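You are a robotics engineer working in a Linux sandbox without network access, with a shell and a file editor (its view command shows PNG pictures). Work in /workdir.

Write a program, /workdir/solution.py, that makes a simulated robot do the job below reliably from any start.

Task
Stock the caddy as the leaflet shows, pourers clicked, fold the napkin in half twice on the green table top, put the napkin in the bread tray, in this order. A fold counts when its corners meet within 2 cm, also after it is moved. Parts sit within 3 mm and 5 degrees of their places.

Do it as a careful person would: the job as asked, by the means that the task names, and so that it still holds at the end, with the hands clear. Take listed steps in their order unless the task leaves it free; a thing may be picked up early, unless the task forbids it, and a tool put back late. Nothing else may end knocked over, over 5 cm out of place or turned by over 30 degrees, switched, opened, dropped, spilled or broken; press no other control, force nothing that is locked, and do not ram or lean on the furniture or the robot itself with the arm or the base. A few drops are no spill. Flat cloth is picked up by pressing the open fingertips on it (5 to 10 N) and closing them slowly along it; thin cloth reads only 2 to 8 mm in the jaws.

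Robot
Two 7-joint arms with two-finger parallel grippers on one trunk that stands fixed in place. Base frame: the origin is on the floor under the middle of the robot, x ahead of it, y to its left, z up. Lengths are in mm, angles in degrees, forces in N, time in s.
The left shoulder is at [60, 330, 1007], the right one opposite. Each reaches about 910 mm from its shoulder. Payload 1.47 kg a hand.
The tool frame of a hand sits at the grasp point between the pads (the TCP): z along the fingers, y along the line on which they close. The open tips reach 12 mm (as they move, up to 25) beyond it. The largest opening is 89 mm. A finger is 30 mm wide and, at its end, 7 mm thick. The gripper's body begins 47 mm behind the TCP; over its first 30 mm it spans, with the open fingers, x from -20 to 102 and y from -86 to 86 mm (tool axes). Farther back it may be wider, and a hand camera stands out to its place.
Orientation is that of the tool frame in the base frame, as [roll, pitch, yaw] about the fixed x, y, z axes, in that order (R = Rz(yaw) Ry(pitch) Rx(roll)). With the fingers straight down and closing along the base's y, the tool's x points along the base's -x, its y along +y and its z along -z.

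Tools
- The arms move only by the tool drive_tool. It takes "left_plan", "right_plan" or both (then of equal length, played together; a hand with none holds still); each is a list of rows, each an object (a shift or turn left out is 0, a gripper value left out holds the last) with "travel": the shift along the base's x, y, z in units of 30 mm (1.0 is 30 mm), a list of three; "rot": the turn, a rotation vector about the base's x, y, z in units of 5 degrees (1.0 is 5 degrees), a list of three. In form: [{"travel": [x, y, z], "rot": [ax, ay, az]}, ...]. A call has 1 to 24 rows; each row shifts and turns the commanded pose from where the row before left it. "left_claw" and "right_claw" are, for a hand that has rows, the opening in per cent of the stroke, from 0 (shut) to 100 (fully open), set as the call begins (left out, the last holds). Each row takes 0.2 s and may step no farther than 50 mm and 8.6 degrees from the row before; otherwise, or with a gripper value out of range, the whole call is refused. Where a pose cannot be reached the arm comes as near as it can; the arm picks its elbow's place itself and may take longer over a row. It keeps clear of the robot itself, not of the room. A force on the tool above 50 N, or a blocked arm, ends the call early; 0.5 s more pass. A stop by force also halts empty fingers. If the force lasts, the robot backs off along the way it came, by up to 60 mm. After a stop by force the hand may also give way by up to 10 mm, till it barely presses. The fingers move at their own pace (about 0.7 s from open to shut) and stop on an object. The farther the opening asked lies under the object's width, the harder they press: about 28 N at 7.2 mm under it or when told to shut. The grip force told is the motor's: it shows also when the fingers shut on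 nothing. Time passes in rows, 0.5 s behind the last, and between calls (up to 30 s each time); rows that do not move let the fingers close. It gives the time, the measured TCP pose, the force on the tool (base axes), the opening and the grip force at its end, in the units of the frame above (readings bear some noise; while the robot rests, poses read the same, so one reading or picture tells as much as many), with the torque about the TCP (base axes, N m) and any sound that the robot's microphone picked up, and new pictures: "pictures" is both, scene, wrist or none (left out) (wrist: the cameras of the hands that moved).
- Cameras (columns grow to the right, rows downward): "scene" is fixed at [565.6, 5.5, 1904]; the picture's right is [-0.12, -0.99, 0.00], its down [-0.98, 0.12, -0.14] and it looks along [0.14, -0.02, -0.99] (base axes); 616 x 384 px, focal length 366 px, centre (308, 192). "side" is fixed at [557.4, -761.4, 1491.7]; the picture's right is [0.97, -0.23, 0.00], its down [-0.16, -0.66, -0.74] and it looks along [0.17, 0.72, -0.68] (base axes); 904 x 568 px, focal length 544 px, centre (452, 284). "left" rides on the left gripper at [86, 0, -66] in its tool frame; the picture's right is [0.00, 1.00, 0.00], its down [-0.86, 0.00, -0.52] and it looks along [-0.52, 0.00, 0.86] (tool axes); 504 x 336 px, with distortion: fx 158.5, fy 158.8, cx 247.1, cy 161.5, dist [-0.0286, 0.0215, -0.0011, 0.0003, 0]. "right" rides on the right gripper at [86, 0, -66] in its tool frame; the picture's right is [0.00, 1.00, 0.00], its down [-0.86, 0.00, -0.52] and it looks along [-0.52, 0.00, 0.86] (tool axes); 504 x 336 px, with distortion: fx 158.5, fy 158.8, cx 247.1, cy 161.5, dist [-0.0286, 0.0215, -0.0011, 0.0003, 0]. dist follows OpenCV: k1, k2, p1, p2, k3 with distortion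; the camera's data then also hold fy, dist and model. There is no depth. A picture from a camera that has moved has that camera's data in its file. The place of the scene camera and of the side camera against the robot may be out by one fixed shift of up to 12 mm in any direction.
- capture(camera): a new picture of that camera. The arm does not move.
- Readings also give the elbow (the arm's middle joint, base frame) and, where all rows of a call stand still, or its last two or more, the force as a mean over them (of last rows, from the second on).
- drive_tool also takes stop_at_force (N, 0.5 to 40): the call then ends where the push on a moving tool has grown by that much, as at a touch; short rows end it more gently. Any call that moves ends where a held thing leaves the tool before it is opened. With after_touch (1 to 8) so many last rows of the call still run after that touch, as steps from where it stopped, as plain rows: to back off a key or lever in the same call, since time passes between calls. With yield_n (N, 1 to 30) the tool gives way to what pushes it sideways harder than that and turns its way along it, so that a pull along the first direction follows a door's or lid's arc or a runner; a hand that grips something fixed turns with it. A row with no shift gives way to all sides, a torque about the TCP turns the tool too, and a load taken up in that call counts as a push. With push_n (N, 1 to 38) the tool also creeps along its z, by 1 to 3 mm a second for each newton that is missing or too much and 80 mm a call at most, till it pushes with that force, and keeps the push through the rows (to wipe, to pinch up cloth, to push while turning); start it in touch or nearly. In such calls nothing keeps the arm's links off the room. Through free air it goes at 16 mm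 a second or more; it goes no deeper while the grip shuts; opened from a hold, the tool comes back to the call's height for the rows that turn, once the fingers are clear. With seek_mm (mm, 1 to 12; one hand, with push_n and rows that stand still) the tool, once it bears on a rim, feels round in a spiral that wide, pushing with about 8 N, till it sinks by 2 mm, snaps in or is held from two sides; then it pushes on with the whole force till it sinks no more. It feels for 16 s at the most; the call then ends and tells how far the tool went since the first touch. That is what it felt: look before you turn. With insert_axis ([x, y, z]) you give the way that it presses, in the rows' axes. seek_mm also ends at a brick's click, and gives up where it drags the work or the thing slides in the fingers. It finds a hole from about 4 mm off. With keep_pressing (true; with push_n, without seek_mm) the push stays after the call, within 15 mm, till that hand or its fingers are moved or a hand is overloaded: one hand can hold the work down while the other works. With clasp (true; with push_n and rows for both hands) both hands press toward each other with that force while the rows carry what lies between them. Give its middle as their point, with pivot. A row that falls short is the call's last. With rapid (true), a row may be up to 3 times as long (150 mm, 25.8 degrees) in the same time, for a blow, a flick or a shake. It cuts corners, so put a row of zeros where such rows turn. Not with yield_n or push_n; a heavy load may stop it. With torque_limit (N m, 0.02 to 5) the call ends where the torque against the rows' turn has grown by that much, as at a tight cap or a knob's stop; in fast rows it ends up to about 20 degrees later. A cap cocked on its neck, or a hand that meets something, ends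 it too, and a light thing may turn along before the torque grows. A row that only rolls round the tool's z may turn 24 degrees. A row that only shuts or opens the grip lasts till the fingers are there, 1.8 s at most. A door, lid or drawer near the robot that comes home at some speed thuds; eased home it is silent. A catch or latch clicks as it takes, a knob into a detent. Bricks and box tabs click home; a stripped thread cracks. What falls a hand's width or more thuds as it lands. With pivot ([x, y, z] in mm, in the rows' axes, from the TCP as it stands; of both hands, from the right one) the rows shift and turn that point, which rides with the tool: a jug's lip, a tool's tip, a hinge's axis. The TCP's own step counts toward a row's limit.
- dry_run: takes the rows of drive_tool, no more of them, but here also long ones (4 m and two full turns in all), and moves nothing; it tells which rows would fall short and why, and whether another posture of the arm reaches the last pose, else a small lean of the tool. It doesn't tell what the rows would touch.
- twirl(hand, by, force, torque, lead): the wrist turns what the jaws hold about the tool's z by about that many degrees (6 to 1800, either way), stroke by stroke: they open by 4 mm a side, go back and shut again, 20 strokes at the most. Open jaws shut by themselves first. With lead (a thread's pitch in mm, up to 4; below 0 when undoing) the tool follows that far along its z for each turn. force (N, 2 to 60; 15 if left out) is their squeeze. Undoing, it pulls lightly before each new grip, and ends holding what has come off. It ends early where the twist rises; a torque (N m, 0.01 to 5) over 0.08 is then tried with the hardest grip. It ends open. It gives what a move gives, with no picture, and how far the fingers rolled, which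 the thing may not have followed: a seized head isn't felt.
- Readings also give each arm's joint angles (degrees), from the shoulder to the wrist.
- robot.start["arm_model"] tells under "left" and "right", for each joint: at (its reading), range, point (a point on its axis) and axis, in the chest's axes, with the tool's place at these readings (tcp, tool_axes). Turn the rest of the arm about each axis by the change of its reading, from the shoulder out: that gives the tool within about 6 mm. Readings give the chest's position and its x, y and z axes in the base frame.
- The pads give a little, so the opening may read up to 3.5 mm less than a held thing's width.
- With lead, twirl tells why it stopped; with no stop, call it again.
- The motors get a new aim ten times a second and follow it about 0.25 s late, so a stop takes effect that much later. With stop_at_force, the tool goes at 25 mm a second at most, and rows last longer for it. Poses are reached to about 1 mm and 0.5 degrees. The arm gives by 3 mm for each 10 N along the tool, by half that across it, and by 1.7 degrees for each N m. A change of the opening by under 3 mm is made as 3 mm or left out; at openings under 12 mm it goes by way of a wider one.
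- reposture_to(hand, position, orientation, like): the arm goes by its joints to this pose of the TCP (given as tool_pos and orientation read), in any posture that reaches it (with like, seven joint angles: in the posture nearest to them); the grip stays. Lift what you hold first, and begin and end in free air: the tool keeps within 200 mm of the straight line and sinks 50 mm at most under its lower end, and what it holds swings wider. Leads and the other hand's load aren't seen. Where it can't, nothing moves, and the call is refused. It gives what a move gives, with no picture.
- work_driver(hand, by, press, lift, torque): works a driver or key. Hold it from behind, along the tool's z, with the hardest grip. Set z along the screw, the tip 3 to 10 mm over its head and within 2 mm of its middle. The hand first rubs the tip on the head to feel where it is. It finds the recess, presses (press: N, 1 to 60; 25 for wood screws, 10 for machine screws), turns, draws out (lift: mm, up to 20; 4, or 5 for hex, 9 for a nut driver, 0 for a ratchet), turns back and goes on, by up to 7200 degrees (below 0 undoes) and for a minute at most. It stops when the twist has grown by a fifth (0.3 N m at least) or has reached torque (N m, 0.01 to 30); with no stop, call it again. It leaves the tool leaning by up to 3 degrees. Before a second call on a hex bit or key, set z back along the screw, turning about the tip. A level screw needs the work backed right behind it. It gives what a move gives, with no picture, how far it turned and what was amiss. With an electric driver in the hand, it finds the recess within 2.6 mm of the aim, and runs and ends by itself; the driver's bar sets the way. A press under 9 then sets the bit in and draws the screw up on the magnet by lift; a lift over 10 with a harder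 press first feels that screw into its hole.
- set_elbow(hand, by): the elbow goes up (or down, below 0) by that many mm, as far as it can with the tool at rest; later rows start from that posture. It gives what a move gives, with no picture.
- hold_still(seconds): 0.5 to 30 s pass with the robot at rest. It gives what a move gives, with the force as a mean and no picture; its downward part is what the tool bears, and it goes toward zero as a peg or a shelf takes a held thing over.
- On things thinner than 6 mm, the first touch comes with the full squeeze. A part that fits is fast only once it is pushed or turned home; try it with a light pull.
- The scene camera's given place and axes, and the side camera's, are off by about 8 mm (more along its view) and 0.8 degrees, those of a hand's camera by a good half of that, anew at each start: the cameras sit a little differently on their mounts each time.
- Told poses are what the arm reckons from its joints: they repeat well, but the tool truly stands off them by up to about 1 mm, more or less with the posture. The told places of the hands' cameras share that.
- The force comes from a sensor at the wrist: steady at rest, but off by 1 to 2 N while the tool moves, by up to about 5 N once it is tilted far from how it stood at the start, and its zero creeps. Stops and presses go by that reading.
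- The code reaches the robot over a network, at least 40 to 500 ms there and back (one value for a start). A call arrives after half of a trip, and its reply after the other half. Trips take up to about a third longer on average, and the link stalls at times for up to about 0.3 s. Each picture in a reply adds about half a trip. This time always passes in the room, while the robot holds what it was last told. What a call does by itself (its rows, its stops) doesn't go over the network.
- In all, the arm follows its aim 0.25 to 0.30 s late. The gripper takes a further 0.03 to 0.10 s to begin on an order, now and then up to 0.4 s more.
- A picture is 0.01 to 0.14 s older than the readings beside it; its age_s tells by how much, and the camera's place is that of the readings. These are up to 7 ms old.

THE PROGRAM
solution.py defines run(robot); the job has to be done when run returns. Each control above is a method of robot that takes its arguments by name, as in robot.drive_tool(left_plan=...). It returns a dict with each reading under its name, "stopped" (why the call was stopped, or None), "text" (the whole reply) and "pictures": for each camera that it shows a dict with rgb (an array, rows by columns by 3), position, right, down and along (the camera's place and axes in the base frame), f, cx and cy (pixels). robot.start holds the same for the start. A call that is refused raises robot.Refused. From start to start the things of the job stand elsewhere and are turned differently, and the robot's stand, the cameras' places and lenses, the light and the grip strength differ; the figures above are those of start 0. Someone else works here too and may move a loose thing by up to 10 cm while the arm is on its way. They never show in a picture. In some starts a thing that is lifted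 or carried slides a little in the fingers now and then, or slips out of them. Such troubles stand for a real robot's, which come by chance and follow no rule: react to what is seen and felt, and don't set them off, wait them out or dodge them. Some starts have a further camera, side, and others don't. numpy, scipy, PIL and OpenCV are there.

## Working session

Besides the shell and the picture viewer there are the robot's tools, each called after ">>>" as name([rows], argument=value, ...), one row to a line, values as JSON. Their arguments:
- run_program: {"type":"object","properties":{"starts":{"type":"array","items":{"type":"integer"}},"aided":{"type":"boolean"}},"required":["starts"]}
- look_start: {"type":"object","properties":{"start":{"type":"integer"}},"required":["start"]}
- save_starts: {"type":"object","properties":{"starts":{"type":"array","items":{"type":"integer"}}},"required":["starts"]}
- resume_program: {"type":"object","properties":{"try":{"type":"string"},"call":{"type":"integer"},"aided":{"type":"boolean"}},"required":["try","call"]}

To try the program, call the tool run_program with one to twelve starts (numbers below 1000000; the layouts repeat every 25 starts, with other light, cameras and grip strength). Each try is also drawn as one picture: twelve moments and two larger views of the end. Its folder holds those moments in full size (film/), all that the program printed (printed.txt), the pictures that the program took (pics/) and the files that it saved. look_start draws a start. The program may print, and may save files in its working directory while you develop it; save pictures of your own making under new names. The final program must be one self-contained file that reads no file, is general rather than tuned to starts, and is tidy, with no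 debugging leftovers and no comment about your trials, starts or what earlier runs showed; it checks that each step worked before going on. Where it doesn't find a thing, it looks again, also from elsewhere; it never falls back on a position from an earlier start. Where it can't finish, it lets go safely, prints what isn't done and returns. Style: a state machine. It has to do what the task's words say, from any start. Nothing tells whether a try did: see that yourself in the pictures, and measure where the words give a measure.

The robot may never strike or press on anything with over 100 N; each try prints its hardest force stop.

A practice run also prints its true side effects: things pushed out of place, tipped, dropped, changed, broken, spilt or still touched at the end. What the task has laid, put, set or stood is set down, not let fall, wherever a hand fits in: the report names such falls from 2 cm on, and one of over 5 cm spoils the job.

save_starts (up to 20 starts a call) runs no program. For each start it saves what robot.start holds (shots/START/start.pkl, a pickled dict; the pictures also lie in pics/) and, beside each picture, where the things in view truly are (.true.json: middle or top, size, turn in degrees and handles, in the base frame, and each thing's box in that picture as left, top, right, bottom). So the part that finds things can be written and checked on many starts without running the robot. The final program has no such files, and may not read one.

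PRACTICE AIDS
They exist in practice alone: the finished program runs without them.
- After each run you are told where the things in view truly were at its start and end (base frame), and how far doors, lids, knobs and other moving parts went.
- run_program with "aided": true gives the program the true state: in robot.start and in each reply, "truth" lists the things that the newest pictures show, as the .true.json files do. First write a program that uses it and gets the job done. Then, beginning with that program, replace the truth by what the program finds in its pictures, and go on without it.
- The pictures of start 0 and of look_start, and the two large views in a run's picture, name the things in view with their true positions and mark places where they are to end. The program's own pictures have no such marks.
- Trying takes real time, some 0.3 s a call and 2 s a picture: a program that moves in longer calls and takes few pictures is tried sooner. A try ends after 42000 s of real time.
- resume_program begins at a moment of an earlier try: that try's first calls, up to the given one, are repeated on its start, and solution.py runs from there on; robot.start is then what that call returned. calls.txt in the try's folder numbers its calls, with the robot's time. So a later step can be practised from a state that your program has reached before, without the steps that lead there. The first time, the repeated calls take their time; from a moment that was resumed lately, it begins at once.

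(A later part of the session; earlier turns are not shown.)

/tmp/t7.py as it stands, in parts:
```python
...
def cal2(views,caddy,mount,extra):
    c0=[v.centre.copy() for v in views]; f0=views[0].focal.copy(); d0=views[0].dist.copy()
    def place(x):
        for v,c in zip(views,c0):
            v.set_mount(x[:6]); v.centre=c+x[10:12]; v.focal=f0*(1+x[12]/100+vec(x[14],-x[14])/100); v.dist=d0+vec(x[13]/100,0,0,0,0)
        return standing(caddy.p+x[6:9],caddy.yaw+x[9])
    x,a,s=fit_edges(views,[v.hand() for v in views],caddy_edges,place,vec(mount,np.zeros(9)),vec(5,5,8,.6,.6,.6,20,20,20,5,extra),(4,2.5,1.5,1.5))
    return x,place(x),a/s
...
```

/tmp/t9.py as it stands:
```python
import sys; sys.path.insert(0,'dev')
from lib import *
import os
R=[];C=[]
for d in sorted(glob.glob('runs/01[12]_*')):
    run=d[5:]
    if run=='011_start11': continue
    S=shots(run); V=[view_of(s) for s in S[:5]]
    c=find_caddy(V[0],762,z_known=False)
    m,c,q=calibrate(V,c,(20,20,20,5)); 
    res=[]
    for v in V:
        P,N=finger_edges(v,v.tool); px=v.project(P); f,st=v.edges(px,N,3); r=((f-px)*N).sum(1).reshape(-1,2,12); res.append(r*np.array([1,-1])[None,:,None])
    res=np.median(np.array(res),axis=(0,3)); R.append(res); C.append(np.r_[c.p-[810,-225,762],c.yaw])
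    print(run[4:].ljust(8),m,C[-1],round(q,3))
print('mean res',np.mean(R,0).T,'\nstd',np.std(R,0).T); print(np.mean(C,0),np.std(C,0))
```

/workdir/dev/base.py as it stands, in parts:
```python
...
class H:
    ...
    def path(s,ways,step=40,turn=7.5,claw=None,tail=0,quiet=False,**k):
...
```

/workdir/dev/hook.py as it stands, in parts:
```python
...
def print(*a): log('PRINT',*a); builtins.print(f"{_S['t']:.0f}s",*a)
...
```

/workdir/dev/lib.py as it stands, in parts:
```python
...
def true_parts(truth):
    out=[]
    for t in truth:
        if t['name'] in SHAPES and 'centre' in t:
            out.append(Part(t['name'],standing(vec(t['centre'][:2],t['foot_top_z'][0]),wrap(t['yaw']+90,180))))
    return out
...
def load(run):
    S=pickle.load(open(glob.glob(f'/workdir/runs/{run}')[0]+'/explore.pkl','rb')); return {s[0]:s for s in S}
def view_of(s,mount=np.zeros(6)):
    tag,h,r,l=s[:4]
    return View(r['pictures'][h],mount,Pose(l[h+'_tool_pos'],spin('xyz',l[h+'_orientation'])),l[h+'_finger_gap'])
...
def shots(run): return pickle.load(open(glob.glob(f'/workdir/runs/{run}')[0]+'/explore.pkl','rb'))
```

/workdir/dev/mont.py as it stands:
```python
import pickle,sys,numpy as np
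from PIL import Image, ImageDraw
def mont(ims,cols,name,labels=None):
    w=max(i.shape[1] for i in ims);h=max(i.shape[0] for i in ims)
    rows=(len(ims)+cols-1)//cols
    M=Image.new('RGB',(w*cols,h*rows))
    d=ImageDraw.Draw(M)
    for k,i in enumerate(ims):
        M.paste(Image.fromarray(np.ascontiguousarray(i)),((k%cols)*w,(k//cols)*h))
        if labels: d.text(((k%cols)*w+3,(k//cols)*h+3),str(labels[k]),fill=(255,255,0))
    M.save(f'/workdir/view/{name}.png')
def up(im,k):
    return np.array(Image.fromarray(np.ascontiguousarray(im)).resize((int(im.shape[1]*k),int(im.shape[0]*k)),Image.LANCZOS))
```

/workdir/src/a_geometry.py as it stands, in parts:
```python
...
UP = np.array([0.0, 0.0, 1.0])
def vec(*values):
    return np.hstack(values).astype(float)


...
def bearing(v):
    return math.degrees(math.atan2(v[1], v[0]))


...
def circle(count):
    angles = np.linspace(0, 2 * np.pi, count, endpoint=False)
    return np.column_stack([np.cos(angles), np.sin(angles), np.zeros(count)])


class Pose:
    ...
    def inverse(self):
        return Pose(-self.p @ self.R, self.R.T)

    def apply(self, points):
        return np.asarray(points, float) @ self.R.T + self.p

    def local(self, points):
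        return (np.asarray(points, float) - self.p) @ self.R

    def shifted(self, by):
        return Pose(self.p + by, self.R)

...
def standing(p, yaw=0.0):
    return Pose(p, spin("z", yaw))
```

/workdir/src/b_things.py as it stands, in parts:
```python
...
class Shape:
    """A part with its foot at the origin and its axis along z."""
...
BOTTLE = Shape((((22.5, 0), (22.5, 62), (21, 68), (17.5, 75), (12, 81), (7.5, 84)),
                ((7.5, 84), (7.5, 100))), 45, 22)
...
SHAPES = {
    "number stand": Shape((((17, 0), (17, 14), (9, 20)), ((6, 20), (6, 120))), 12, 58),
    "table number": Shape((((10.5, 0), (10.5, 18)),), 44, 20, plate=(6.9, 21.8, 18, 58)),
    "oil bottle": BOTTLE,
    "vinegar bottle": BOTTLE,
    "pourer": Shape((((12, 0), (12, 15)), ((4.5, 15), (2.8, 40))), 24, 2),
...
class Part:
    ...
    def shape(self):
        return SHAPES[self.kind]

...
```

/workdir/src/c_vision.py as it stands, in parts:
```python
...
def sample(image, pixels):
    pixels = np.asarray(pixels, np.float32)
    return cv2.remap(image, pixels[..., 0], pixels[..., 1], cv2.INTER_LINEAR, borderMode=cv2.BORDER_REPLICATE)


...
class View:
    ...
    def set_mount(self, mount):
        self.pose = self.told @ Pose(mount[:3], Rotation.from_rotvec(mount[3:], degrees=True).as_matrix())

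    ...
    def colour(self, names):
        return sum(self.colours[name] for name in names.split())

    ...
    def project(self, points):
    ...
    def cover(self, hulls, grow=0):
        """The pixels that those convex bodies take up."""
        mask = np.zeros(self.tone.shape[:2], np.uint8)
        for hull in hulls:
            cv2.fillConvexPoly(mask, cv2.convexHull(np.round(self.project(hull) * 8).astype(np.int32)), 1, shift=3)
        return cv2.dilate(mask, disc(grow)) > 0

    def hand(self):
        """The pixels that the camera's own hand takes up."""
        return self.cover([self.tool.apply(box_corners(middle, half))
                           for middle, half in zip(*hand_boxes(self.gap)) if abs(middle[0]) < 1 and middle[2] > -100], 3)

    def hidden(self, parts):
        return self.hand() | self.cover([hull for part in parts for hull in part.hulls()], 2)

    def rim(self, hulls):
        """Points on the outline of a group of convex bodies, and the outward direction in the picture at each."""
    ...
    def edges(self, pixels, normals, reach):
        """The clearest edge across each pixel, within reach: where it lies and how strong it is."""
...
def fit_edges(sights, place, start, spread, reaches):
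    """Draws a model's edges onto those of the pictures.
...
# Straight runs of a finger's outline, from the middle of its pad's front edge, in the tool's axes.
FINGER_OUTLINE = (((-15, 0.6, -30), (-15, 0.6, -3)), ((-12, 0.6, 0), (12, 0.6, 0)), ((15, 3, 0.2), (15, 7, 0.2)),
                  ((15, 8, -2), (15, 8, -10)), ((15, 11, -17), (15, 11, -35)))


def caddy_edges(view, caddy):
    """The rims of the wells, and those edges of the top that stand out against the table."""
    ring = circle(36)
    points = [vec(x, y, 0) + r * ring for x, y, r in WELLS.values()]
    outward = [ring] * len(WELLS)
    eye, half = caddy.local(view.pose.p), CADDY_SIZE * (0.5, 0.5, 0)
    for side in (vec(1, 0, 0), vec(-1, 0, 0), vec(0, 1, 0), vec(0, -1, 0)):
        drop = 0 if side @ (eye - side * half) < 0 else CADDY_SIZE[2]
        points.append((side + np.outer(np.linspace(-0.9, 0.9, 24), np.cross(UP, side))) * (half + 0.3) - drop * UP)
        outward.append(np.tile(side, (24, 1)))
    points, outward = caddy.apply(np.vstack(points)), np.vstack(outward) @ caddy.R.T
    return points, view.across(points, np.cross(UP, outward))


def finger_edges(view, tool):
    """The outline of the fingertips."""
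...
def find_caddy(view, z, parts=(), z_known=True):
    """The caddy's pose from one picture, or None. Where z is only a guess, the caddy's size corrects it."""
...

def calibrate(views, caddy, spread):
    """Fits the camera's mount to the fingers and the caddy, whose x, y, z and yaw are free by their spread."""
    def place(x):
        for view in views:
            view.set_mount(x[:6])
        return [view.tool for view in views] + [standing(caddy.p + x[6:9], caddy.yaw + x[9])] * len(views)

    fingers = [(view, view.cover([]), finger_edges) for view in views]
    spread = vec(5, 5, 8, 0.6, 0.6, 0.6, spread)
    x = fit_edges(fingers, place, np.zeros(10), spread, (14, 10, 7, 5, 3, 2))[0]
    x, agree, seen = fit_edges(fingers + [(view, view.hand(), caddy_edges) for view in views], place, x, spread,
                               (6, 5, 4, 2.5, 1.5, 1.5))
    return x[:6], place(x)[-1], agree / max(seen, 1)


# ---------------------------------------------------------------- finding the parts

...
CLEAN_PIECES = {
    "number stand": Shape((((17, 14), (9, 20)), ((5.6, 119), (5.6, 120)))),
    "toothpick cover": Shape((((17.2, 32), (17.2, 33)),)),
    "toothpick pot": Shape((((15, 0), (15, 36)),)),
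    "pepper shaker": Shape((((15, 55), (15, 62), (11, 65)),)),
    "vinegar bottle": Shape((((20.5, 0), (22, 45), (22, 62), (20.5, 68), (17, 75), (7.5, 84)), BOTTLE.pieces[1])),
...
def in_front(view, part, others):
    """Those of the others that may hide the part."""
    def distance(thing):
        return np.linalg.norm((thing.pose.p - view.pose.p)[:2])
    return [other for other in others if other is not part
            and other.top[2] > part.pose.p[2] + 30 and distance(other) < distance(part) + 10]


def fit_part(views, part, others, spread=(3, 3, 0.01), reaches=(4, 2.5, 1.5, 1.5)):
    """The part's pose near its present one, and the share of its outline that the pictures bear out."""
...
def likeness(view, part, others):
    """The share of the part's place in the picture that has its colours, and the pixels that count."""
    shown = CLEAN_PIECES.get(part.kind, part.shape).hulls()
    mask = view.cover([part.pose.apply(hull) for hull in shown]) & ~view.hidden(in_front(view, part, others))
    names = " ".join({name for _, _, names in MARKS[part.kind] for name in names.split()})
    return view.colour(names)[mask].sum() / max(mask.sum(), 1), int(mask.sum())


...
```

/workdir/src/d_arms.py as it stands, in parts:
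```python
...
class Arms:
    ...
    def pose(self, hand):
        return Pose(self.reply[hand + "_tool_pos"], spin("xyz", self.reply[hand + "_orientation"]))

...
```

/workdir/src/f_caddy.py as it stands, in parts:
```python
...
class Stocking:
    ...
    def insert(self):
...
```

```bash
cd /workdir; python3 - <<'E'
p='src/c_vision.py'; s=open(p).read()
a=s.index('def calibrate('); b=s.index('# ---------------------------------------------------------------- finding the parts')
s=s[:a]+'''def calibrate(views, caddy, spread):
    """Fits the camera's mount to the caddy, whose x, y, z and yaw are free by their spread, and to the fingers."""
    def place(x):
        for view in views:
            view.set_mount(x[:6])
        return [standing(caddy.p + x[6:9], caddy.yaw + x[9])] * len(views) + [view.tool for view in views]

    sights, spread = [(view, view.hand(), caddy_edges) for view in views], vec(5, 5, 8, 0.6, 0.6, 0.6, spread)
    x = fit_edges(sights, place, np.zeros(10), spread, (6, 5, 4, 2.5))[0]
    sights += [(view, view.cover([]), finger_edges) for view in views]
    x, agree, seen = fit_edges(sights, place, x, spread, (6, 5, 4, 2.5, 2, 1.5))
    return x[:6], place(x)[0], agree / max(seen, 1)


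'''+s[b:]
s=s.replace('((15, 11, -17), (15, 11, -35))','((15, 11.8, -17), (15, 11.8, -35))')
open(p,'w').write(s)
E
python3 /tmp/t9.py
```

```text
start10  [-7.51 -0.55 -1.49  0.07  0.08 -0.18] [ 1.42 -1.   -1.14  0.08] 0.871
start12  [-1.61 -6.87  3.64 -0.95 -0.25  0.07] [-0.5  -0.42 -0.87  0.37] 0.865
start3   [ 1.22 -1.22 11.56 -0.24  0.99 -0.79] [-0.89 -0.87 -2.11  0.2 ] 0.864
start4   [-3.68  5.87 11.71 -0.02  0.09  0.08] [ 0.26  0.19 -0.53  0.1 ] 0.827
start6   [-0.79 -5.23 -3.32 -0.3  -0.46 -0.25] [ 0.29 -0.1  -1.28  0.07] 0.873
start7   [ 1.41 -3.82 -3.9  -0.62 -0.22  0.08] [-0.06  1.74 -0.24 -0.06] 0.837
start9   [ 0.84 -2.   -6.78  0.12  0.48  0.18] [ 0.95 -0.59 -0.03  0.32] 0.85
start11  [-3.58 -7.74 -3.14 -0.12 -0.09 -0.  ] [ 0.98 -1.97  0.18 -0.21] 0.806
start13  [ 0.25 -4.54 -8.39 -0.48  0.37  0.47] [ 0.15 -1.37 -1.49  0.11] 0.86
start16  [ 1.84  0.55 11.58 -0.27  0.25 -0.13] [ 0.66 -0.41 -1.81 -0.17] 0.849
start17  [-1.37 -4.28 -2.26 -0.18 -0.83  0.1 ] [-0.56  1.13 -1.95  0.04] 0.81
start18  [-3.03  0.2   8.44 -0.64  0.11 -0.28] [-0.15 -0.56 -0.74  0.33] 0.823
start19  [ 0.7  -7.8   3.9  -0.44  0.32 -0.27] [-1.48 -0.05 -1.1   0.07] 0.845
start21  [ 2.92 -3.4  -6.09  0.29  0.31  0.05] [ 0.93  0.19 -0.08  0.2 ] 0.89
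start22  [ 1.77 -2.35  1.76 -0.53 -0.55  0.16] [ 1.45  0.76  1.74 -0.29] 0.884
start36  [ -1.6   -5.15 -10.75  -0.41  -0.39  -0.33] [ 0.32 -0.82 -1.21  0.25] 0.856
start61  [-1.   -4.12 14.82 -0.54 -0.31  0.65] [-0.5   0.73 -1.01 -0.05] 0.78
mean res [[-0.1   0.06 -0.14  0.24 -0.47]
 [-0.13  0.12 -0.25  0.16 -0.47]] 
std [[0.32 0.21 0.21 0.31 0.88]
 [0.19 0.21 0.29 0.23 0.69]]
[ 0.19 -0.2  -0.8   0.08] [0.79 0.91 0.91 0.19]
```

```bash
cd /workdir; cat > /tmp/t10.py <<'E'
import sys; sys.path.insert(0,'dev')
import lib
from lib import *
def go(outline,show=False):
    lib.FINGER_OUTLINE=outline; finger_edges.__globals__['FINGER_OUTLINE']=outline
    R=[];C=[];Q=[]
    for V,c0 in DATA:
        m,c,q=calibrate(V,c0,(20,20,20,5)); res=[]
        for v in V:
            P,N=finger_edges(v,v.tool); px=v.project(P); f,st=v.edges(px,N,3); r=((f-px)*N).sum(1).reshape(-1,2,12); res.append(r*np.array([1,-1])[None,:,None])
        R.append(np.median(res,0).mean(1)); C.append(np.r_[c.p-[810,-225,762],c.yaw]); Q.append(q)
    print(np.median(R,0)); print('caddy',np.mean(C,0),np.std(C,0),np.min(Q),np.mean(Q))
DATA=[]
for d in sorted(glob.glob('runs/01[12]_*'))[2:]:
    V=[view_of(s) for s in shots(d[5:])[:5]]; DATA.append((V,find_caddy(V[0],762,z_known=False)))
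go(FINGER_OUTLINE)
go(FINGER_OUTLINE[:4])
E
python3 /tmp/t10.py
```

```text
[[-0.17 -0.15 -0.1  -0.07 -0.04 -0.06 -0.09 -0.09 -0.1  -0.11 -0.1  -0.04]
 [-0.02  0.08  0.17  0.06  0.07  0.06  0.04  0.1   0.1   0.12  0.16  0.07]
 [-0.16 -0.12 -0.19 -0.22 -0.17 -0.17 -0.15 -0.15 -0.15 -0.19 -0.23 -0.24]
 [ 0.11  0.13  0.11  0.19  0.14  0.15  0.18  0.17  0.22  0.19  0.16  0.15]
 [-0.4  -0.74 -0.25 -0.64 -0.53 -0.3  -0.14 -0.02 -0.07 -0.33 -0.22 -0.3 ]]
caddy [ 0.12 -0.15 -0.78  0.08] [0.75 0.91 0.94 0.19] 0.7803247373447947 0.8449623599459251
[[-0.16 -0.11 -0.07 -0.02 -0.04 -0.04 -0.04 -0.03 -0.08 -0.06 -0.07  0.01]
 [-0.    0.08  0.18  0.12  0.12  0.1   0.07  0.11  0.12  0.13  0.19  0.08]
 [-0.15 -0.12 -0.19 -0.24 -0.18 -0.18 -0.17 -0.17 -0.18 -0.22 -0.24 -0.27]
 [ 0.07  0.08  0.07  0.12  0.12  0.13  0.15  0.08  0.16  0.16  0.14  0.17]]
caddy [ 0.11 -0.16 -0.82  0.08] [0.75 0.91 0.94 0.19] 0.8109452736318408 0.8898679429617972
```

```bash
cd /workdir; python3 - <<'E'
p='src/c_vision.py'; s=open(p).read()
a=s.index('FINGER_OUTLINE = '); b=s.index('def caddy_edges')
s=s[:a]+'''FINGER_OUTLINE = (((-15, 0.6, -30), (-15, 0.6, -3)), ((-12, 0.6, 0), (12, 0.6, 0)),
                  ((15, 3, 0.2), (15, 7, 0.2)), ((15, 8, -2), (15, 8, -10)))


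'''+s[b:]
open(p,'w').write(s)
E
cat > /tmp/mk.py <<'E'
import sys; sys.path.insert(0,'dev')
from lib import *
CAL={}
for d in sorted(glob.glob('runs/01[12]_*')):
    V=[view_of(s) for s in shots(d[5:])[:5]]
    m,c,q=calibrate(V,find_caddy(V[0],762,z_known=False),(20,20,20,5)); CAL[d[5:]]=(m,(c.p,c.yaw))
pickle.dump(CAL,open('dev/cal2.pkl','wb'))
# in-hand groups
G=[]
for run,(m,(cp,cy)) in CAL.items():
    S=shots(run); cur=None
    for i,s in enumerate(S):
        gap=s[3]['right_finger_gap']; 
        if s[1]!='right' or s[3]['right_finger_force']<15 or gap<5: cur=None; continue
        tcp=vec(s[3]['right_tool_pos'])
        t=min([t for t in s[2]['truth'] if t['name'] in SHAPES and 'centre' in t and abs(SHAPES[t['name']].width-gap)<4],key=lambda t:np.linalg.norm(t['centre']-tcp))
        if cur is None: cur=(run,t['name'],m,cp-[810,-225,762],[]); G.append(cur)
        cur[4].append(((s[0],s[1],{'pictures':s[2]['pictures']},s[3]),vec(t['centre']),t['tilt'],t['yaw']))
pickle.dump(G,open('/tmp/inhand.pkl','wb')); print(len(G))
E
python3 /tmp/mk.py
cat > /tmp/t11.py <<'E'
import sys; sys.path.insert(0,'dev')
from lib import *
G=pickle.load(open('/tmp/inhand.pkl','rb'))
HELD={"number stand": Shape((((5.6,117),(5.6,120)),)),
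      "table number": Shape((),plate=(6.9,21.8,18,58)),
      "oil bottle": Shape((((22, 45), (22, 62), (20.5, 68), (17, 75), (7.5, 84)), BOTTLE.pieces[1])),
      "salt shaker":CLEAN_PIECES['pepper shaker'], "pourer":Shape((((12,0),(12,15)),))}
HELD['vinegar bottle']=HELD['oil bottle']
def fit_held(view,kind,held,drops=(0,5,10,16,23,30)):
    hulls=(HELD.get(kind) or CLEAN_PIECES.get(kind,SHAPES[kind])).hulls(); base=view.tool@held
    def place(x): return [base@Pose(x)]
    sight=[(view,view.cover([]),lambda v,pose:v.rim([pose.apply(h) for h in hulls]))]
    out=[]
    for d in drops:
        x,a,s=fit_edges(sight,place,vec(0,0,-d),vec(3,1,4),(3,2,1.5,1.5)); out.append((a/s-d/200,x,a/s))
    return max(out,key=lambda o:o[0])[1:]
R={}
for run,kind,m,off,L in G:
    v=view_of(L[0][0],m); sh=SHAPES[kind]
    yaw=bearing(v.tool.R[:,0]); held=v.tool.inverse()@standing(L[0][1]+off-sh.height/2*UP,yaw); held.p[1]=0
    x0,q0=fit_held(v,kind,held,(0,)); c0=v.tool.local(L[0][1])
    for s,c,tilt,_ in L[1:6:2]:
        if tilt>10: continue
        v=view_of(s,m); x,q=fit_held(v,kind,held@Pose(x0)); true=(v.tool.local(c)-c0)@held.R
        R.setdefault(kind,[]).append(np.r_[x0,q0,x-true,q])
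        if np.linalg.norm(true)>3.5 or np.linalg.norm(x-true)>3.5: print(run,kind,s[0],'true',true,'est',x,round(q,2),'ref',x0,round(q0,2))
for k,r in R.items(): print(k,len(r),'\n  ',np.mean(r,0),'\n  ',np.std(r,0))
E
python3 /tmp/t11.py
```

```text
114
011_start10 number stand 16 Stocking.aim true [-0.2  -0.38 -0.1 ] est [-3.14  0.25 -7.83] 0.61 ref [0.04 0.21 1.29] 0.65
011_start11 number stand 16 Stocking.aim true [ 1.09 -0.46 -0.49] est [-2.28  0.57 -4.96] 0.75 ref [ 0.62  0.   -0.48] 0.61
011_start11 table number 21 Stocking.aim true [-1.09 -1.34 -5.9 ] est [1.96 1.07 1.03] 0.71 ref [-0.69  0.46 -2.16] 0.81
011_start11 oil bottle 26 Stocking.aim true [  4.08  -0.32 -24.3 ] est [  1.68  -0.42 -28.83] 0.55 ref [2.48 0.69 1.94] 0.84
011_start3 number stand 16 Stocking.aim true [-0.2  -0.3  -0.11] est [-1.9  -0.35 -4.36] 0.69 ref [ 0.32 -0.5  -0.85] 0.58
011_start6 number stand 16 Stocking.aim true [-0.92 -0.42 -0.11] est [-1.87  0.14 -4.18] 0.69 ref [-1.63  0.12 -3.41] 0.73
011_start6 pourer 41 Stocking.aim true [ 0.32 -0.29  0.51] est [-1.48 -0.15 -5.88] 0.98 ref [ 0.77 -0.11 -0.43] 0.78
012_start11 number stand 39 Stocking.take true [ 0.29  0.27 -0.19] est [-2.67 -0.61 -4.81] 0.72 ref [ 0.37 -0.74 -1.26] 0.64
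012_start13 table number 27 Stocking.take true [-0.7   0.08 -0.6 ] est [ 1.5  -1.01  2.54] 0.78 ref [-0.87 -0.35  0.06] 0.73
012_start13 number stand 45 Stocking.take true [0.16 0.18 0.21] est [-2.13 -0.81 -5.29] 0.78 ref [-1.22 -0.12 -2.25] 0.69
012_start13 vinegar bottle 59 Stocking.take true [ 0.71 -0.14 -5.2 ] est [ 0.75  0.33 -6.36] 0.71 ref [ 1.4  -0.2   1.55] 0.67
012_start13 vinegar bottle 61 Stocking.take true [ 0.75 -0.63 -5.6 ] est [ 0.6  -0.39 -5.01] 0.76 ref [ 1.4  -0.2   1.55] 0.67
012_start17 toothpick cover 58 Stocking.take true [ 0.07 -0.46  0.18] est [-0.27 -0.83 -3.49] 0.97 ref [1.32 0.49 1.37] 0.81
012_start19 salt shaker 22 Stocking.take true [-0.63  0.03 -0.1 ] est [ 1.06  0.29 -3.32] 0.8 ref [1.08 0.52 2.43] 0.48
012_start19 toothpick cover 50 Stocking.take true [ 0.39 -0.2  -0.7 ] est [ 3.18 -0.13  4.28] 0.97 ref [ 0.38  1.94 -0.67] 0.89
012_start21 number stand 45 Stocking.take true [-0.13  0.18 -0.3 ] est [-3.7   0.26 -7.26] 0.66 ref [-0.86 -0.8  -1.06] 0.71
012_start22 toothpick cover 54 Stocking.take true [-2.53  0.57 -1.99] est [-0.04  0.31  3.3 ] 0.91 ref [-2.75 -0.31 -7.  ] 0.9
012_start22 vinegar bottle 61 Stocking.take true [ 0.08 -0.12 -0.  ] est [ 0.64  0.31 -9.03] 0.72 ref [-0.16 -0.56  0.01] 0.61
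012_start22 vinegar bottle 63 Stocking.take true [-0.05 -0.8  -0.1 ] est [ 1.48 -0.09 -7.99] 0.69 ref [-0.16 -0.56  0.01] 0.61
012_start22 vinegar bottle 65 Stocking.take true [-0.46 -0.32 -0.  ] est [ 0.16  0.51 -8.84] 0.72 ref [-0.16 -0.56  0.01] 0.61
012_start22 toothpick pot 72 Stocking.take true [-0.6   0.33 -3.9 ] est [-0.36  0.29 -2.31] 0.95 ref [-1.01 -0.04 -3.98] 0.98
012_start61 salt shaker 20 Stocking.take true [-0.48 -0.78 -0.91] est [2.69 0.07 1.35] 0.79 ref [-2.71  0.11 -5.17] 0.78
012_start61 salt shaker 22 Stocking.take true [-1.01 -0.2   0.  ] est [2.61 0.16 1.33] 0.79 ref [-2.71  0.11 -5.17] 0.78
number stand 35 
   [-0.12 -0.29 -1.02  0.7  -0.59 -0.05 -1.46  0.69] 
   [1.75 0.37 2.96 0.07 1.17 0.49 2.21 0.07]
table number 37 
   [-0.04 -0.03 -0.71  0.79  0.27  0.26  0.14  0.79] 
   [0.85 0.53 1.11 0.05 0.75 0.57 1.47 0.05]
oil bottle 34 
   [ 1.71  0.22  1.35  0.75  0.04  0.16 -0.1   0.73] 
   [0.58 0.59 0.47 0.06 0.75 0.53 0.82 0.07]
vinegar bottle 36 
   [ 1.61  0.03  1.55  0.68  0.03  0.02 -0.72  0.7 ] 
   [1.21 0.46 0.99 0.08 0.64 0.46 2.43 0.06]
pourer 37 
   [-0.28  0.17 -2.3   0.76 -0.27  0.14 -1.28  0.91] 
   [0.49 0.28 1.64 0.08 0.86 0.45 1.34 0.08]
toothpick pot 31 
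   [-0.06  0.1  -1.6   0.9  -0.29 -0.09  0.02  0.9 ] 
   [0.8  0.25 1.23 0.06 0.49 0.42 0.55 0.05]
toothpick cover 19 
   [-0.69  0.3  -2.68  0.89  0.18  0.04  0.41  0.88] 
   [1.35 0.79 2.7  0.05 0.99 0.39 2.31 0.06]
salt shaker 26 
   [-1.37  0.09 -4.09  0.73  0.38  0.21 -0.04  0.77] 
   [1.29 0.25 2.76 0.1  1.04 0.42 1.1  0.05]
pepper shaker 1 
   [ 0.56 -0.45 -0.53  0.77  0.16  0.2  -0.52  0.69] 
   [0. 0. 0. 0. 0. 0. 0. 0.]
```

```bash
cd /workdir; python3 - <<'E'
s=open('/tmp/t11.py').read()
s=s.replace("vec(0,0,-d),vec(3,1,4),(3,2,1.5,1.5)); out.append((a/s-d/200,x,a/s))","vec(0,0,-d),vec(SX,SX,4),(3,2,1.5,1.5)); out.append((a/s-d/200,x,a/s))")
s=s.replace("def fit_held(view,kind,held,drops=(0,5,10,16,23,30)):","def fit_held(view,kind,held,drops=(0,5,10,16,23,30),SX=float(sys.argv[1])):")
s=s.replace("fit_held(v,kind,held,(0,))","fit_held(v,kind,held,(0,),.3)")
open('/tmp/t11.py','w').write(s)
E
python3 /tmp/t11.py 0.12 | grep -v '^  ' | grep Stock | cut -c5-; 
cat > /tmp/t12.py <<'E'
import sys; sys.path.insert(0,'dev')
from lib import *
CAL=pickle.load(open('dev/cal2.pkl','rb')); rng=np.random.default_rng(0)
R={}
for run,(m,(cp,cy)) in list(CAL.items())[::2]:
    S=shots(run); off=cp-[810,-225,762]
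    for s in S:
        if s[3]['right_finger_force']>10 or not('choose' in s[0] or 'take' in s[0]): continue
        v=view_of(s,m); P=true_parts([t for t in s[2]['truth'] if t.get('tilt',0)<5])
        for p in P: p.pose=p.pose.shifted(off+vec(rng.normal(0,1,2),0))
        for p in P:
            if p.pose.p[2]>745: continue
            g=Part(p.kind,standing(vec(rng.uniform(540,730),rng.uniform(-480,-90),740)))
            for q,lab in ((p,1),(g,0)):
                if lab==0 and min(np.linalg.norm(o.pose.p-g.pose.p) for o in P)<45: continue
                l,n=likeness(v,q,P)
                if n>40:
                    full=v.cover(q.hulls())&~v.hidden(in_front(v,q,P))
                    R.setdefault((p.kind,lab),[]).append((l,1-v.colour('green')[full].mean(),fit_part([v],q,P,reaches=(2.5,1.5))[1],n))
pickle.dump(R,open('/tmp/unm.pkl','wb'))
for k in sorted(R):
    r=np.array(R[k]); print(k,len(r),np.percentile(r[:,:3],[0,2,10] if k[1] else [50,90,98],axis=0).T.round(2).tolist())
E
python3 /tmp/t12.py
```

```text
start10 pourer 41 Stocking.aim true [ 0.13 -0.32  0.21] est [-1.53 -0.32 -3.89] 0.91 ref [-0.09  0.1   0.4 ] 0.59
start11 number stand 16 Stocking.aim true [ 1.09 -0.46 -0.49] est [ -0.01   0.09 -17.43] 0.63 ref [ 0.47 -0.01 -0.73] 0.59
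start11 table number 21 Stocking.aim true [-1.09 -1.34 -5.9 ] est [2.05 1.12 1.23] 0.72 ref [-0.81  0.35 -2.4 ] 0.81
start11 oil bottle 26 Stocking.aim true [  4.08  -0.32 -24.3 ] est [  1.54  -0.41 -29.03] 0.53 ref [2.48 0.7  1.95] 0.86
start3 number stand 16 Stocking.aim true [-0.2  -0.3  -0.11] est [-1.5  -0.19 -3.72] 0.7 ref [ 0.26 -0.51 -0.94] 0.54
start6 pourer 41 Stocking.aim true [ 0.32 -0.29  0.51] est [-1.25 -0.14 -5.17] 0.97 ref [ 0.57 -0.1  -1.09] 0.78
start13 vinegar bottle 59 Stocking.take true [ 0.71 -0.14 -5.2 ] est [ 0.81  0.26 -6.26] 0.71 ref [ 1.34 -0.14  1.46] 0.68
start13 vinegar bottle 61 Stocking.take true [ 0.75 -0.63 -5.6 ] est [ 0.6  -0.44 -4.98] 0.76 ref [ 1.34 -0.14  1.46] 0.68
start16 number stand 41 Stocking.take true [ 0.4  -0.02  0.9 ] est [-3.62  0.07 -5.05] 0.59 ref [ 1.58 -0.58  2.84] 0.59
start16 number stand 43 Stocking.take true [ 0.2  -0.17  0.19] est [-3.98 -0.1  -5.83] 0.67 ref [ 1.58 -0.58  2.84] 0.59
start17 toothpick cover 58 Stocking.take true [ 0.07 -0.46  0.18] est [-0.22 -0.82 -3.39] 0.97 ref [1.32 0.49 1.37] 0.81
start19 salt shaker 22 Stocking.take true [-0.63  0.03 -0.1 ] est [ 1.08  0.32 -3.27] 0.8 ref [1.06 0.49 2.38] 0.48
start19 toothpick cover 50 Stocking.take true [ 0.39 -0.2  -0.7 ] est [ 3.21 -0.13  4.34] 0.97 ref [ 0.35  1.94 -0.72] 0.9
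start22 toothpick cover 54 Stocking.take true [-2.53  0.57 -1.99] est [-0.03  0.28  3.33] 0.91 ref [-2.75 -0.3  -6.99] 0.9
start22 vinegar bottle 61 Stocking.take true [ 0.08 -0.12 -0.  ] est [ 0.55  0.28 -9.14] 0.74 ref [-0.13 -0.56  0.04] 0.61
start22 vinegar bottle 63 Stocking.take true [-0.05 -0.8  -0.1 ] est [ 1.4  -0.09 -8.09] 0.7 ref [-0.13 -0.56  0.04] 0.61
start22 vinegar bottle 65 Stocking.take true [-0.46 -0.32 -0.  ] est [ 0.08  0.5  -8.97] 0.72 ref [-0.13 -0.56  0.04] 0.61
start22 toothpick pot 72 Stocking.take true [-0.6   0.33 -3.9 ] est [-0.34  0.28 -2.26] 0.95 ref [-0.99 -0.03 -3.93] 0.97
start61 salt shaker 20 Stocking.take true [-0.48 -0.78 -0.91] est [2.64 0.06 1.26] 0.78 ref [-2.67  0.12 -5.1 ] 0.77
('number stand', 0) 36 [[0.01, 0.19, 0.39], [0.04, 0.38, 0.68], [0.0, 0.17, 0.23]]
('number stand', 1) 116 [[0.49, 0.59, 0.64], [0.49, 0.5, 0.55], [0.48, 0.52, 0.64]]
('oil bottle', 0) 51 [[0.0, 0.01, 0.04], [0.05, 0.29, 0.86], [0.0, 0.13, 0.24]]
('oil bottle', 1) 141 [[0.5, 0.76, 0.82], [0.73, 0.91, 0.94], [0.16, 0.25, 0.63]]
('pepper shaker', 0) 48 [[0.01, 0.19, 0.46], [0.02, 0.17, 0.28], [0.0, 0.15, 0.18]]
('pepper shaker', 1) 144 [[0.0, 0.58, 0.76], [0.68, 0.73, 0.76], [0.28, 0.39, 0.46]]
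('pourer', 0) 120 [[0.01, 0.04, 0.15], [0.02, 0.05, 0.35], [0.0, 0.05, 0.22]]
('pourer', 1) 223 [[0.52, 0.56, 0.6], [0.55, 0.59, 0.64], [0.35, 0.5, 0.73]]
('salt shaker', 0) 52 [[0.01, 0.06, 0.42], [0.02, 0.12, 0.43], [0.0, 0.09, 0.23]]
('salt shaker', 1) 154 [[0.02, 0.08, 0.66], [0.6, 0.76, 0.83], [0.0, 0.05, 0.67]]
('table number', 0) 44 [[0.0, 0.01, 0.03], [0.03, 0.21, 0.59], [0.0, 0.1, 0.33]]
('table number', 1) 109 [[0.2, 0.37, 0.67], [0.77, 0.8, 0.91], [0.12, 0.42, 0.72]]
('toothpick cover', 0) 59 [[0.01, 0.03, 0.08], [0.02, 0.08, 0.21], [0.0, 0.09, 0.27]]
('toothpick cover', 1) 136 [[0.15, 0.36, 0.89], [0.24, 0.52, 0.62], [0.0, 0.38, 0.75]]
('toothpick pot', 0) 62 [[0.0, 0.0, 0.01], [0.02, 0.07, 0.24], [0.0, 0.04, 0.14]]
('toothpick pot', 1) 148 [[0.17, 0.44, 0.56], [0.6, 0.84, 0.87], [0.41, 0.67, 0.68]]
('vinegar bottle', 0) 54 [[0.0, 0.0, 0.01], [0.05, 0.32, 0.48], [0.01, 0.14, 0.21]]
('vinegar bottle', 1) 146 [[0.06, 0.61, 0.63], [0.77, 0.87, 0.9], [0.35, 0.54, 0.65]]
```

```bash
cd /workdir; cat > /tmp/t13.py <<'E'
import sys; sys.path.insert(0,'dev')
from lib import *
G=pickle.load(open('/tmp/inhand.pkl','rb'))
def relief(v):
    c=cv2.GaussianBlur(np.sqrt(v.tone),(0,0),0.8)
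    return np.sqrt(np.sqrt((cv2.Sobel(c,-1,1,0)**2+cv2.Sobel(c,-1,0,1)**2).sum(2)))
def grad(v):
    c=cv2.GaussianBlur(np.sqrt(v.tone),(0,0),0.8)
    gx,gy=cv2.Sobel(c,-1,1,0),cv2.Sobel(c,-1,0,1)
    a,b,d=(gx*gx).sum(2),(gx*gy).sum(2),(gy*gy).sum(2)
    return np.dstack([a-d,2*b])/(a+d+EPS**2)[...,None]
def dense(shape):
    pts=[]
    for piece in shape.pieces:
        radii,heights=zip(*piece)
        for z in np.arange(heights[0],heights[-1]+.1,1.0): pts.append((np.interp(z,heights,radii)+.7)*circle(160)+z*UP)
        for r in np.arange(0,radii[-1],.5): pts.append(r*circle(160)+heights[-1]*UP)
    if shape.plate:
        x,y,lo,hi=shape.plate; pts.append(np.array(list(itertools.product(np.arange(-x-.7,x+.7,.5),np.arange(-y,y,.5),np.arange(lo,hi+.1,2)))))
    return np.vstack(pts)
D={k:dense(s) for k,s in SHAPES.items()}
def slide(first,view,kind,held):
    P=D[kind]; P=P[np.abs(P[:,1])<SHAPES[kind].width/2-1.5]
    W=(first.tool@held).apply(P); order=np.argsort(np.linalg.norm(W-first.pose.p,axis=1))
    _,keep=np.unique(np.round(first.project(W[order])),axis=0,return_index=True); P=P[order[keep]]
    a=sample(grad(first),first.project((first.tool@held).apply(P))[None])[0]; g=grad(view); base=view.tool@held
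    H=np.array(list(itertools.product(np.arange(-4,4.1,.5),(0,),np.arange(0,-36,-1.))))
    b=sample(g,view.project(base.apply(P[None]+H[:,None])))
    sc=(b*a).sum((1,2))/np.sqrt((a*a).sum()*(b*b).sum((1,2)))
    k=np.argmax(sc-0.002*np.linalg.norm(H,axis=1)); return H[k],sc[k],sc[np.linalg.norm(H,axis=1)<1].max()
for EPS in (0.15,0.4):
  R={}; print('EPS',EPS); t0=time.time()
  for run,kind,m,off,L in G:
    v0=view_of(L[0][0],m); sh=SHAPES[kind]
    yaw=bearing(v0.tool.R[:,0]); held=v0.tool.inverse()@standing(L[0][1]+off-sh.height/2*UP,yaw); held.p[1]=0
    c0=v0.tool.local(L[0][1])
    for s,c,tilt,_ in L[1:6:3]:
        if tilt>10: continue
        v=view_of(s,m); x,q,q0=slide(v0,v,kind,held); true=(v.tool.local(c)-c0)@held.R
        R.setdefault(kind,[]).append(np.r_[x-true,q])
        if np.linalg.norm(true)>2.5 or np.linalg.norm(x)>2.5: print(run[4:],kind,s[0][:3],'true',true,'est',x,round(q,2),round(q0,2))
  print(time.time()-t0,[(k,round(float(np.min(r,0)[3]),2)) for k,r in R.items()])
E
python3 /tmp/t13.py
```

```text
EPS 0.15
start10 pourer 36  true [-0.48 -0.14  0.68] est [-0.5  0.  -7. ] 0.5 0.45
start10 pourer 41  true [ 0.13 -0.32  0.21] est [-2.5  0.  -7. ] 0.43 0.39
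start11 table number 21  true [-1.09 -1.34 -5.9 ] est [ 0.5  0.  -2. ] 0.59 0.5
start11 oil bottle 26  true [  4.08  -0.32 -24.3 ] est [  4.   0. -27.] 0.48 0.04
start3 pourer 36  true [-0.45  0.27  0.31] est [-1.  0. -9.] 0.58 0.5
start4 pourer 36  true [0.53 0.24 0.32] est [ 0.5  0.  -6. ] 0.47 0.38
start4 pourer 41  true [ 0.15 -0.27 -0.19] est [ 0.5  0.  -3. ] 0.54 0.53
start6 pourer 36  true [-0.24 -0.51  0.39] est [-1.  0. -5.] 0.51 0.49
start6 pourer 41  true [ 0.32 -0.29  0.51] est [-0.5  0.  -4. ] 0.45 0.43
start6 toothpick pot 46  true [-0.15 -0.02 -0.39] est [-0.5  0.  -3. ] 0.73 0.7
start6 toothpick cover 51  true [-0.89  0.47 -0.99] est [ -0.5   0.  -21. ] 0.65 0.57
start7 pourer 36  true [ 0.52 -0.16 -0.9 ] est [-1.5  0.  -3. ] 0.5 0.49
start7 pourer 41  true [-1.29  0.58  0.2 ] est [-1.5  0.  -4. ] 0.56 0.54
start9 pourer 36  true [ 0.02 -1.11 -0.39] est [-1.5  0.  -8. ] 0.57 0.53
start11 pourer 30  true [ 0.26 -0.66  0.6 ] est [-1.5  0.  -4. ] 0.73 0.7
start11 number stand 42  true [ 0.05  0.69 -0.51] est [-1.  0. -3.] 0.84 0.82
start13 pourer 39  true [ 0.07 -0.49  0.39] est [-1.  0. -3.] 0.77 0.74
start13 vinegar bottle 60  true [ 0.16 -0.69 -5.  ] est [ 1.5  0.  -6. ] 0.63 0.35
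start22 toothpick pot 73  true [-0.77  0.23 -3.2 ] est [ 0.  0. -2.] 0.64 0.63
start36 pourer 39  true [-0.15  0.12  0.61] est [-1.  0. -3.] 0.78 0.77
start61 toothpick pot 63  true [ 0.26 -0.16 -3.11] est [ 0.  0. -2.] 0.66 0.6
58.15868830680847 [('number stand', 0.7), ('table number', 0.59), ('oil bottle', 0.48), ('vinegar bottle', 0.57), ('pourer', 0.43), ('toothpick pot', 0.64), ('toothpick cover', 0.65), ('salt shaker', 0.73), ('pepper shaker', 0.79)]
EPS 0.4
start10 pourer 36  true [-0.48 -0.14  0.68] est [ -1.5   0.  -11. ] 0.61 0.51
start10 pourer 41  true [ 0.13 -0.32  0.21] est [-2.  0. -6.] 0.55 0.51
start11 number stand 16  true [ 1.09 -0.46 -0.49] est [-1.  0. -3.] 0.78 0.75
start11 table number 21  true [-1.09 -1.34 -5.9 ] est [ 0.5  0.  -2. ] 0.64 0.49
start11 oil bottle 26  true [  4.08  -0.32 -24.3 ] est [  4.   0. -27.] 0.45 0.07
start3 pourer 36  true [-0.45  0.27  0.31] est [-1.  0. -9.] 0.67 0.57
start4 pourer 36  true [0.53 0.24 0.32] est [ 0.  0. -8.] 0.56 0.43
start4 pourer 41  true [ 0.15 -0.27 -0.19] est [ 0.  0. -8.] 0.65 0.61
start6 pourer 36  true [-0.24 -0.51  0.39] est [-1.5  0.  -6. ] 0.55 0.52
start6 pourer 41  true [ 0.32 -0.29  0.51] est [ -4.   0. -17.] 0.62 0.54
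start6 toothpick pot 46  true [-0.15 -0.02 -0.39] est [-0.5  0.  -3. ] 0.79 0.75
start6 toothpick cover 51  true [-0.89  0.47 -0.99] est [-0.5  0.  -9. ] 0.63 0.59
start7 pourer 36  true [ 0.52 -0.16 -0.9 ] est [-2.5  0.  -5. ] 0.56 0.54
start9 pourer 36  true [ 0.02 -1.11 -0.39] est [ -2.5   0.  -12. ] 0.66 0.59
start11 pourer 30  true [ 0.26 -0.66  0.6 ] est [-2.  0. -5.] 0.81 0.77
start11 pourer 33  true [-0.82 -0.63 -2.2 ] est [-2.  0. -4.] 0.67 0.64
start11 number stand 42  true [ 0.05  0.69 -0.51] est [-1.  0. -3.] 0.83 0.79
start13 pourer 39  true [ 0.07 -0.49  0.39] est [-1.5  0.  -5. ] 0.8 0.77
start13 vinegar bottle 60  true [ 0.16 -0.69 -5.  ] est [ 0.5  0.  -7. ] 0.61 0.27
start17 pourer 39  true [ 0.5  -0.5  -0.72] est [-1.  0. -5.] 0.69 0.65
start22 toothpick pot 73  true [-0.77  0.23 -3.2 ] est [ 0.  0. -2.] 0.71 0.68
start36 pourer 39  true [-0.15  0.12  0.61] est [-1.5  0.  -4. ] 0.8 0.78
start61 toothpick pot 63  true [ 0.26 -0.16 -3.11] est [ 0.  0. -2.] 0.66 0.59
55.705421686172485 [('number stand', 0.73), ('table number', 0.64), ('oil bottle', 0.45), ('vinegar bottle', 0.6), ('pourer', 0.55), ('toothpick pot', 0.66), ('toothpick cover', 0.63), ('salt shaker', 0.76), ('pepper shaker', 0.81)]
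```

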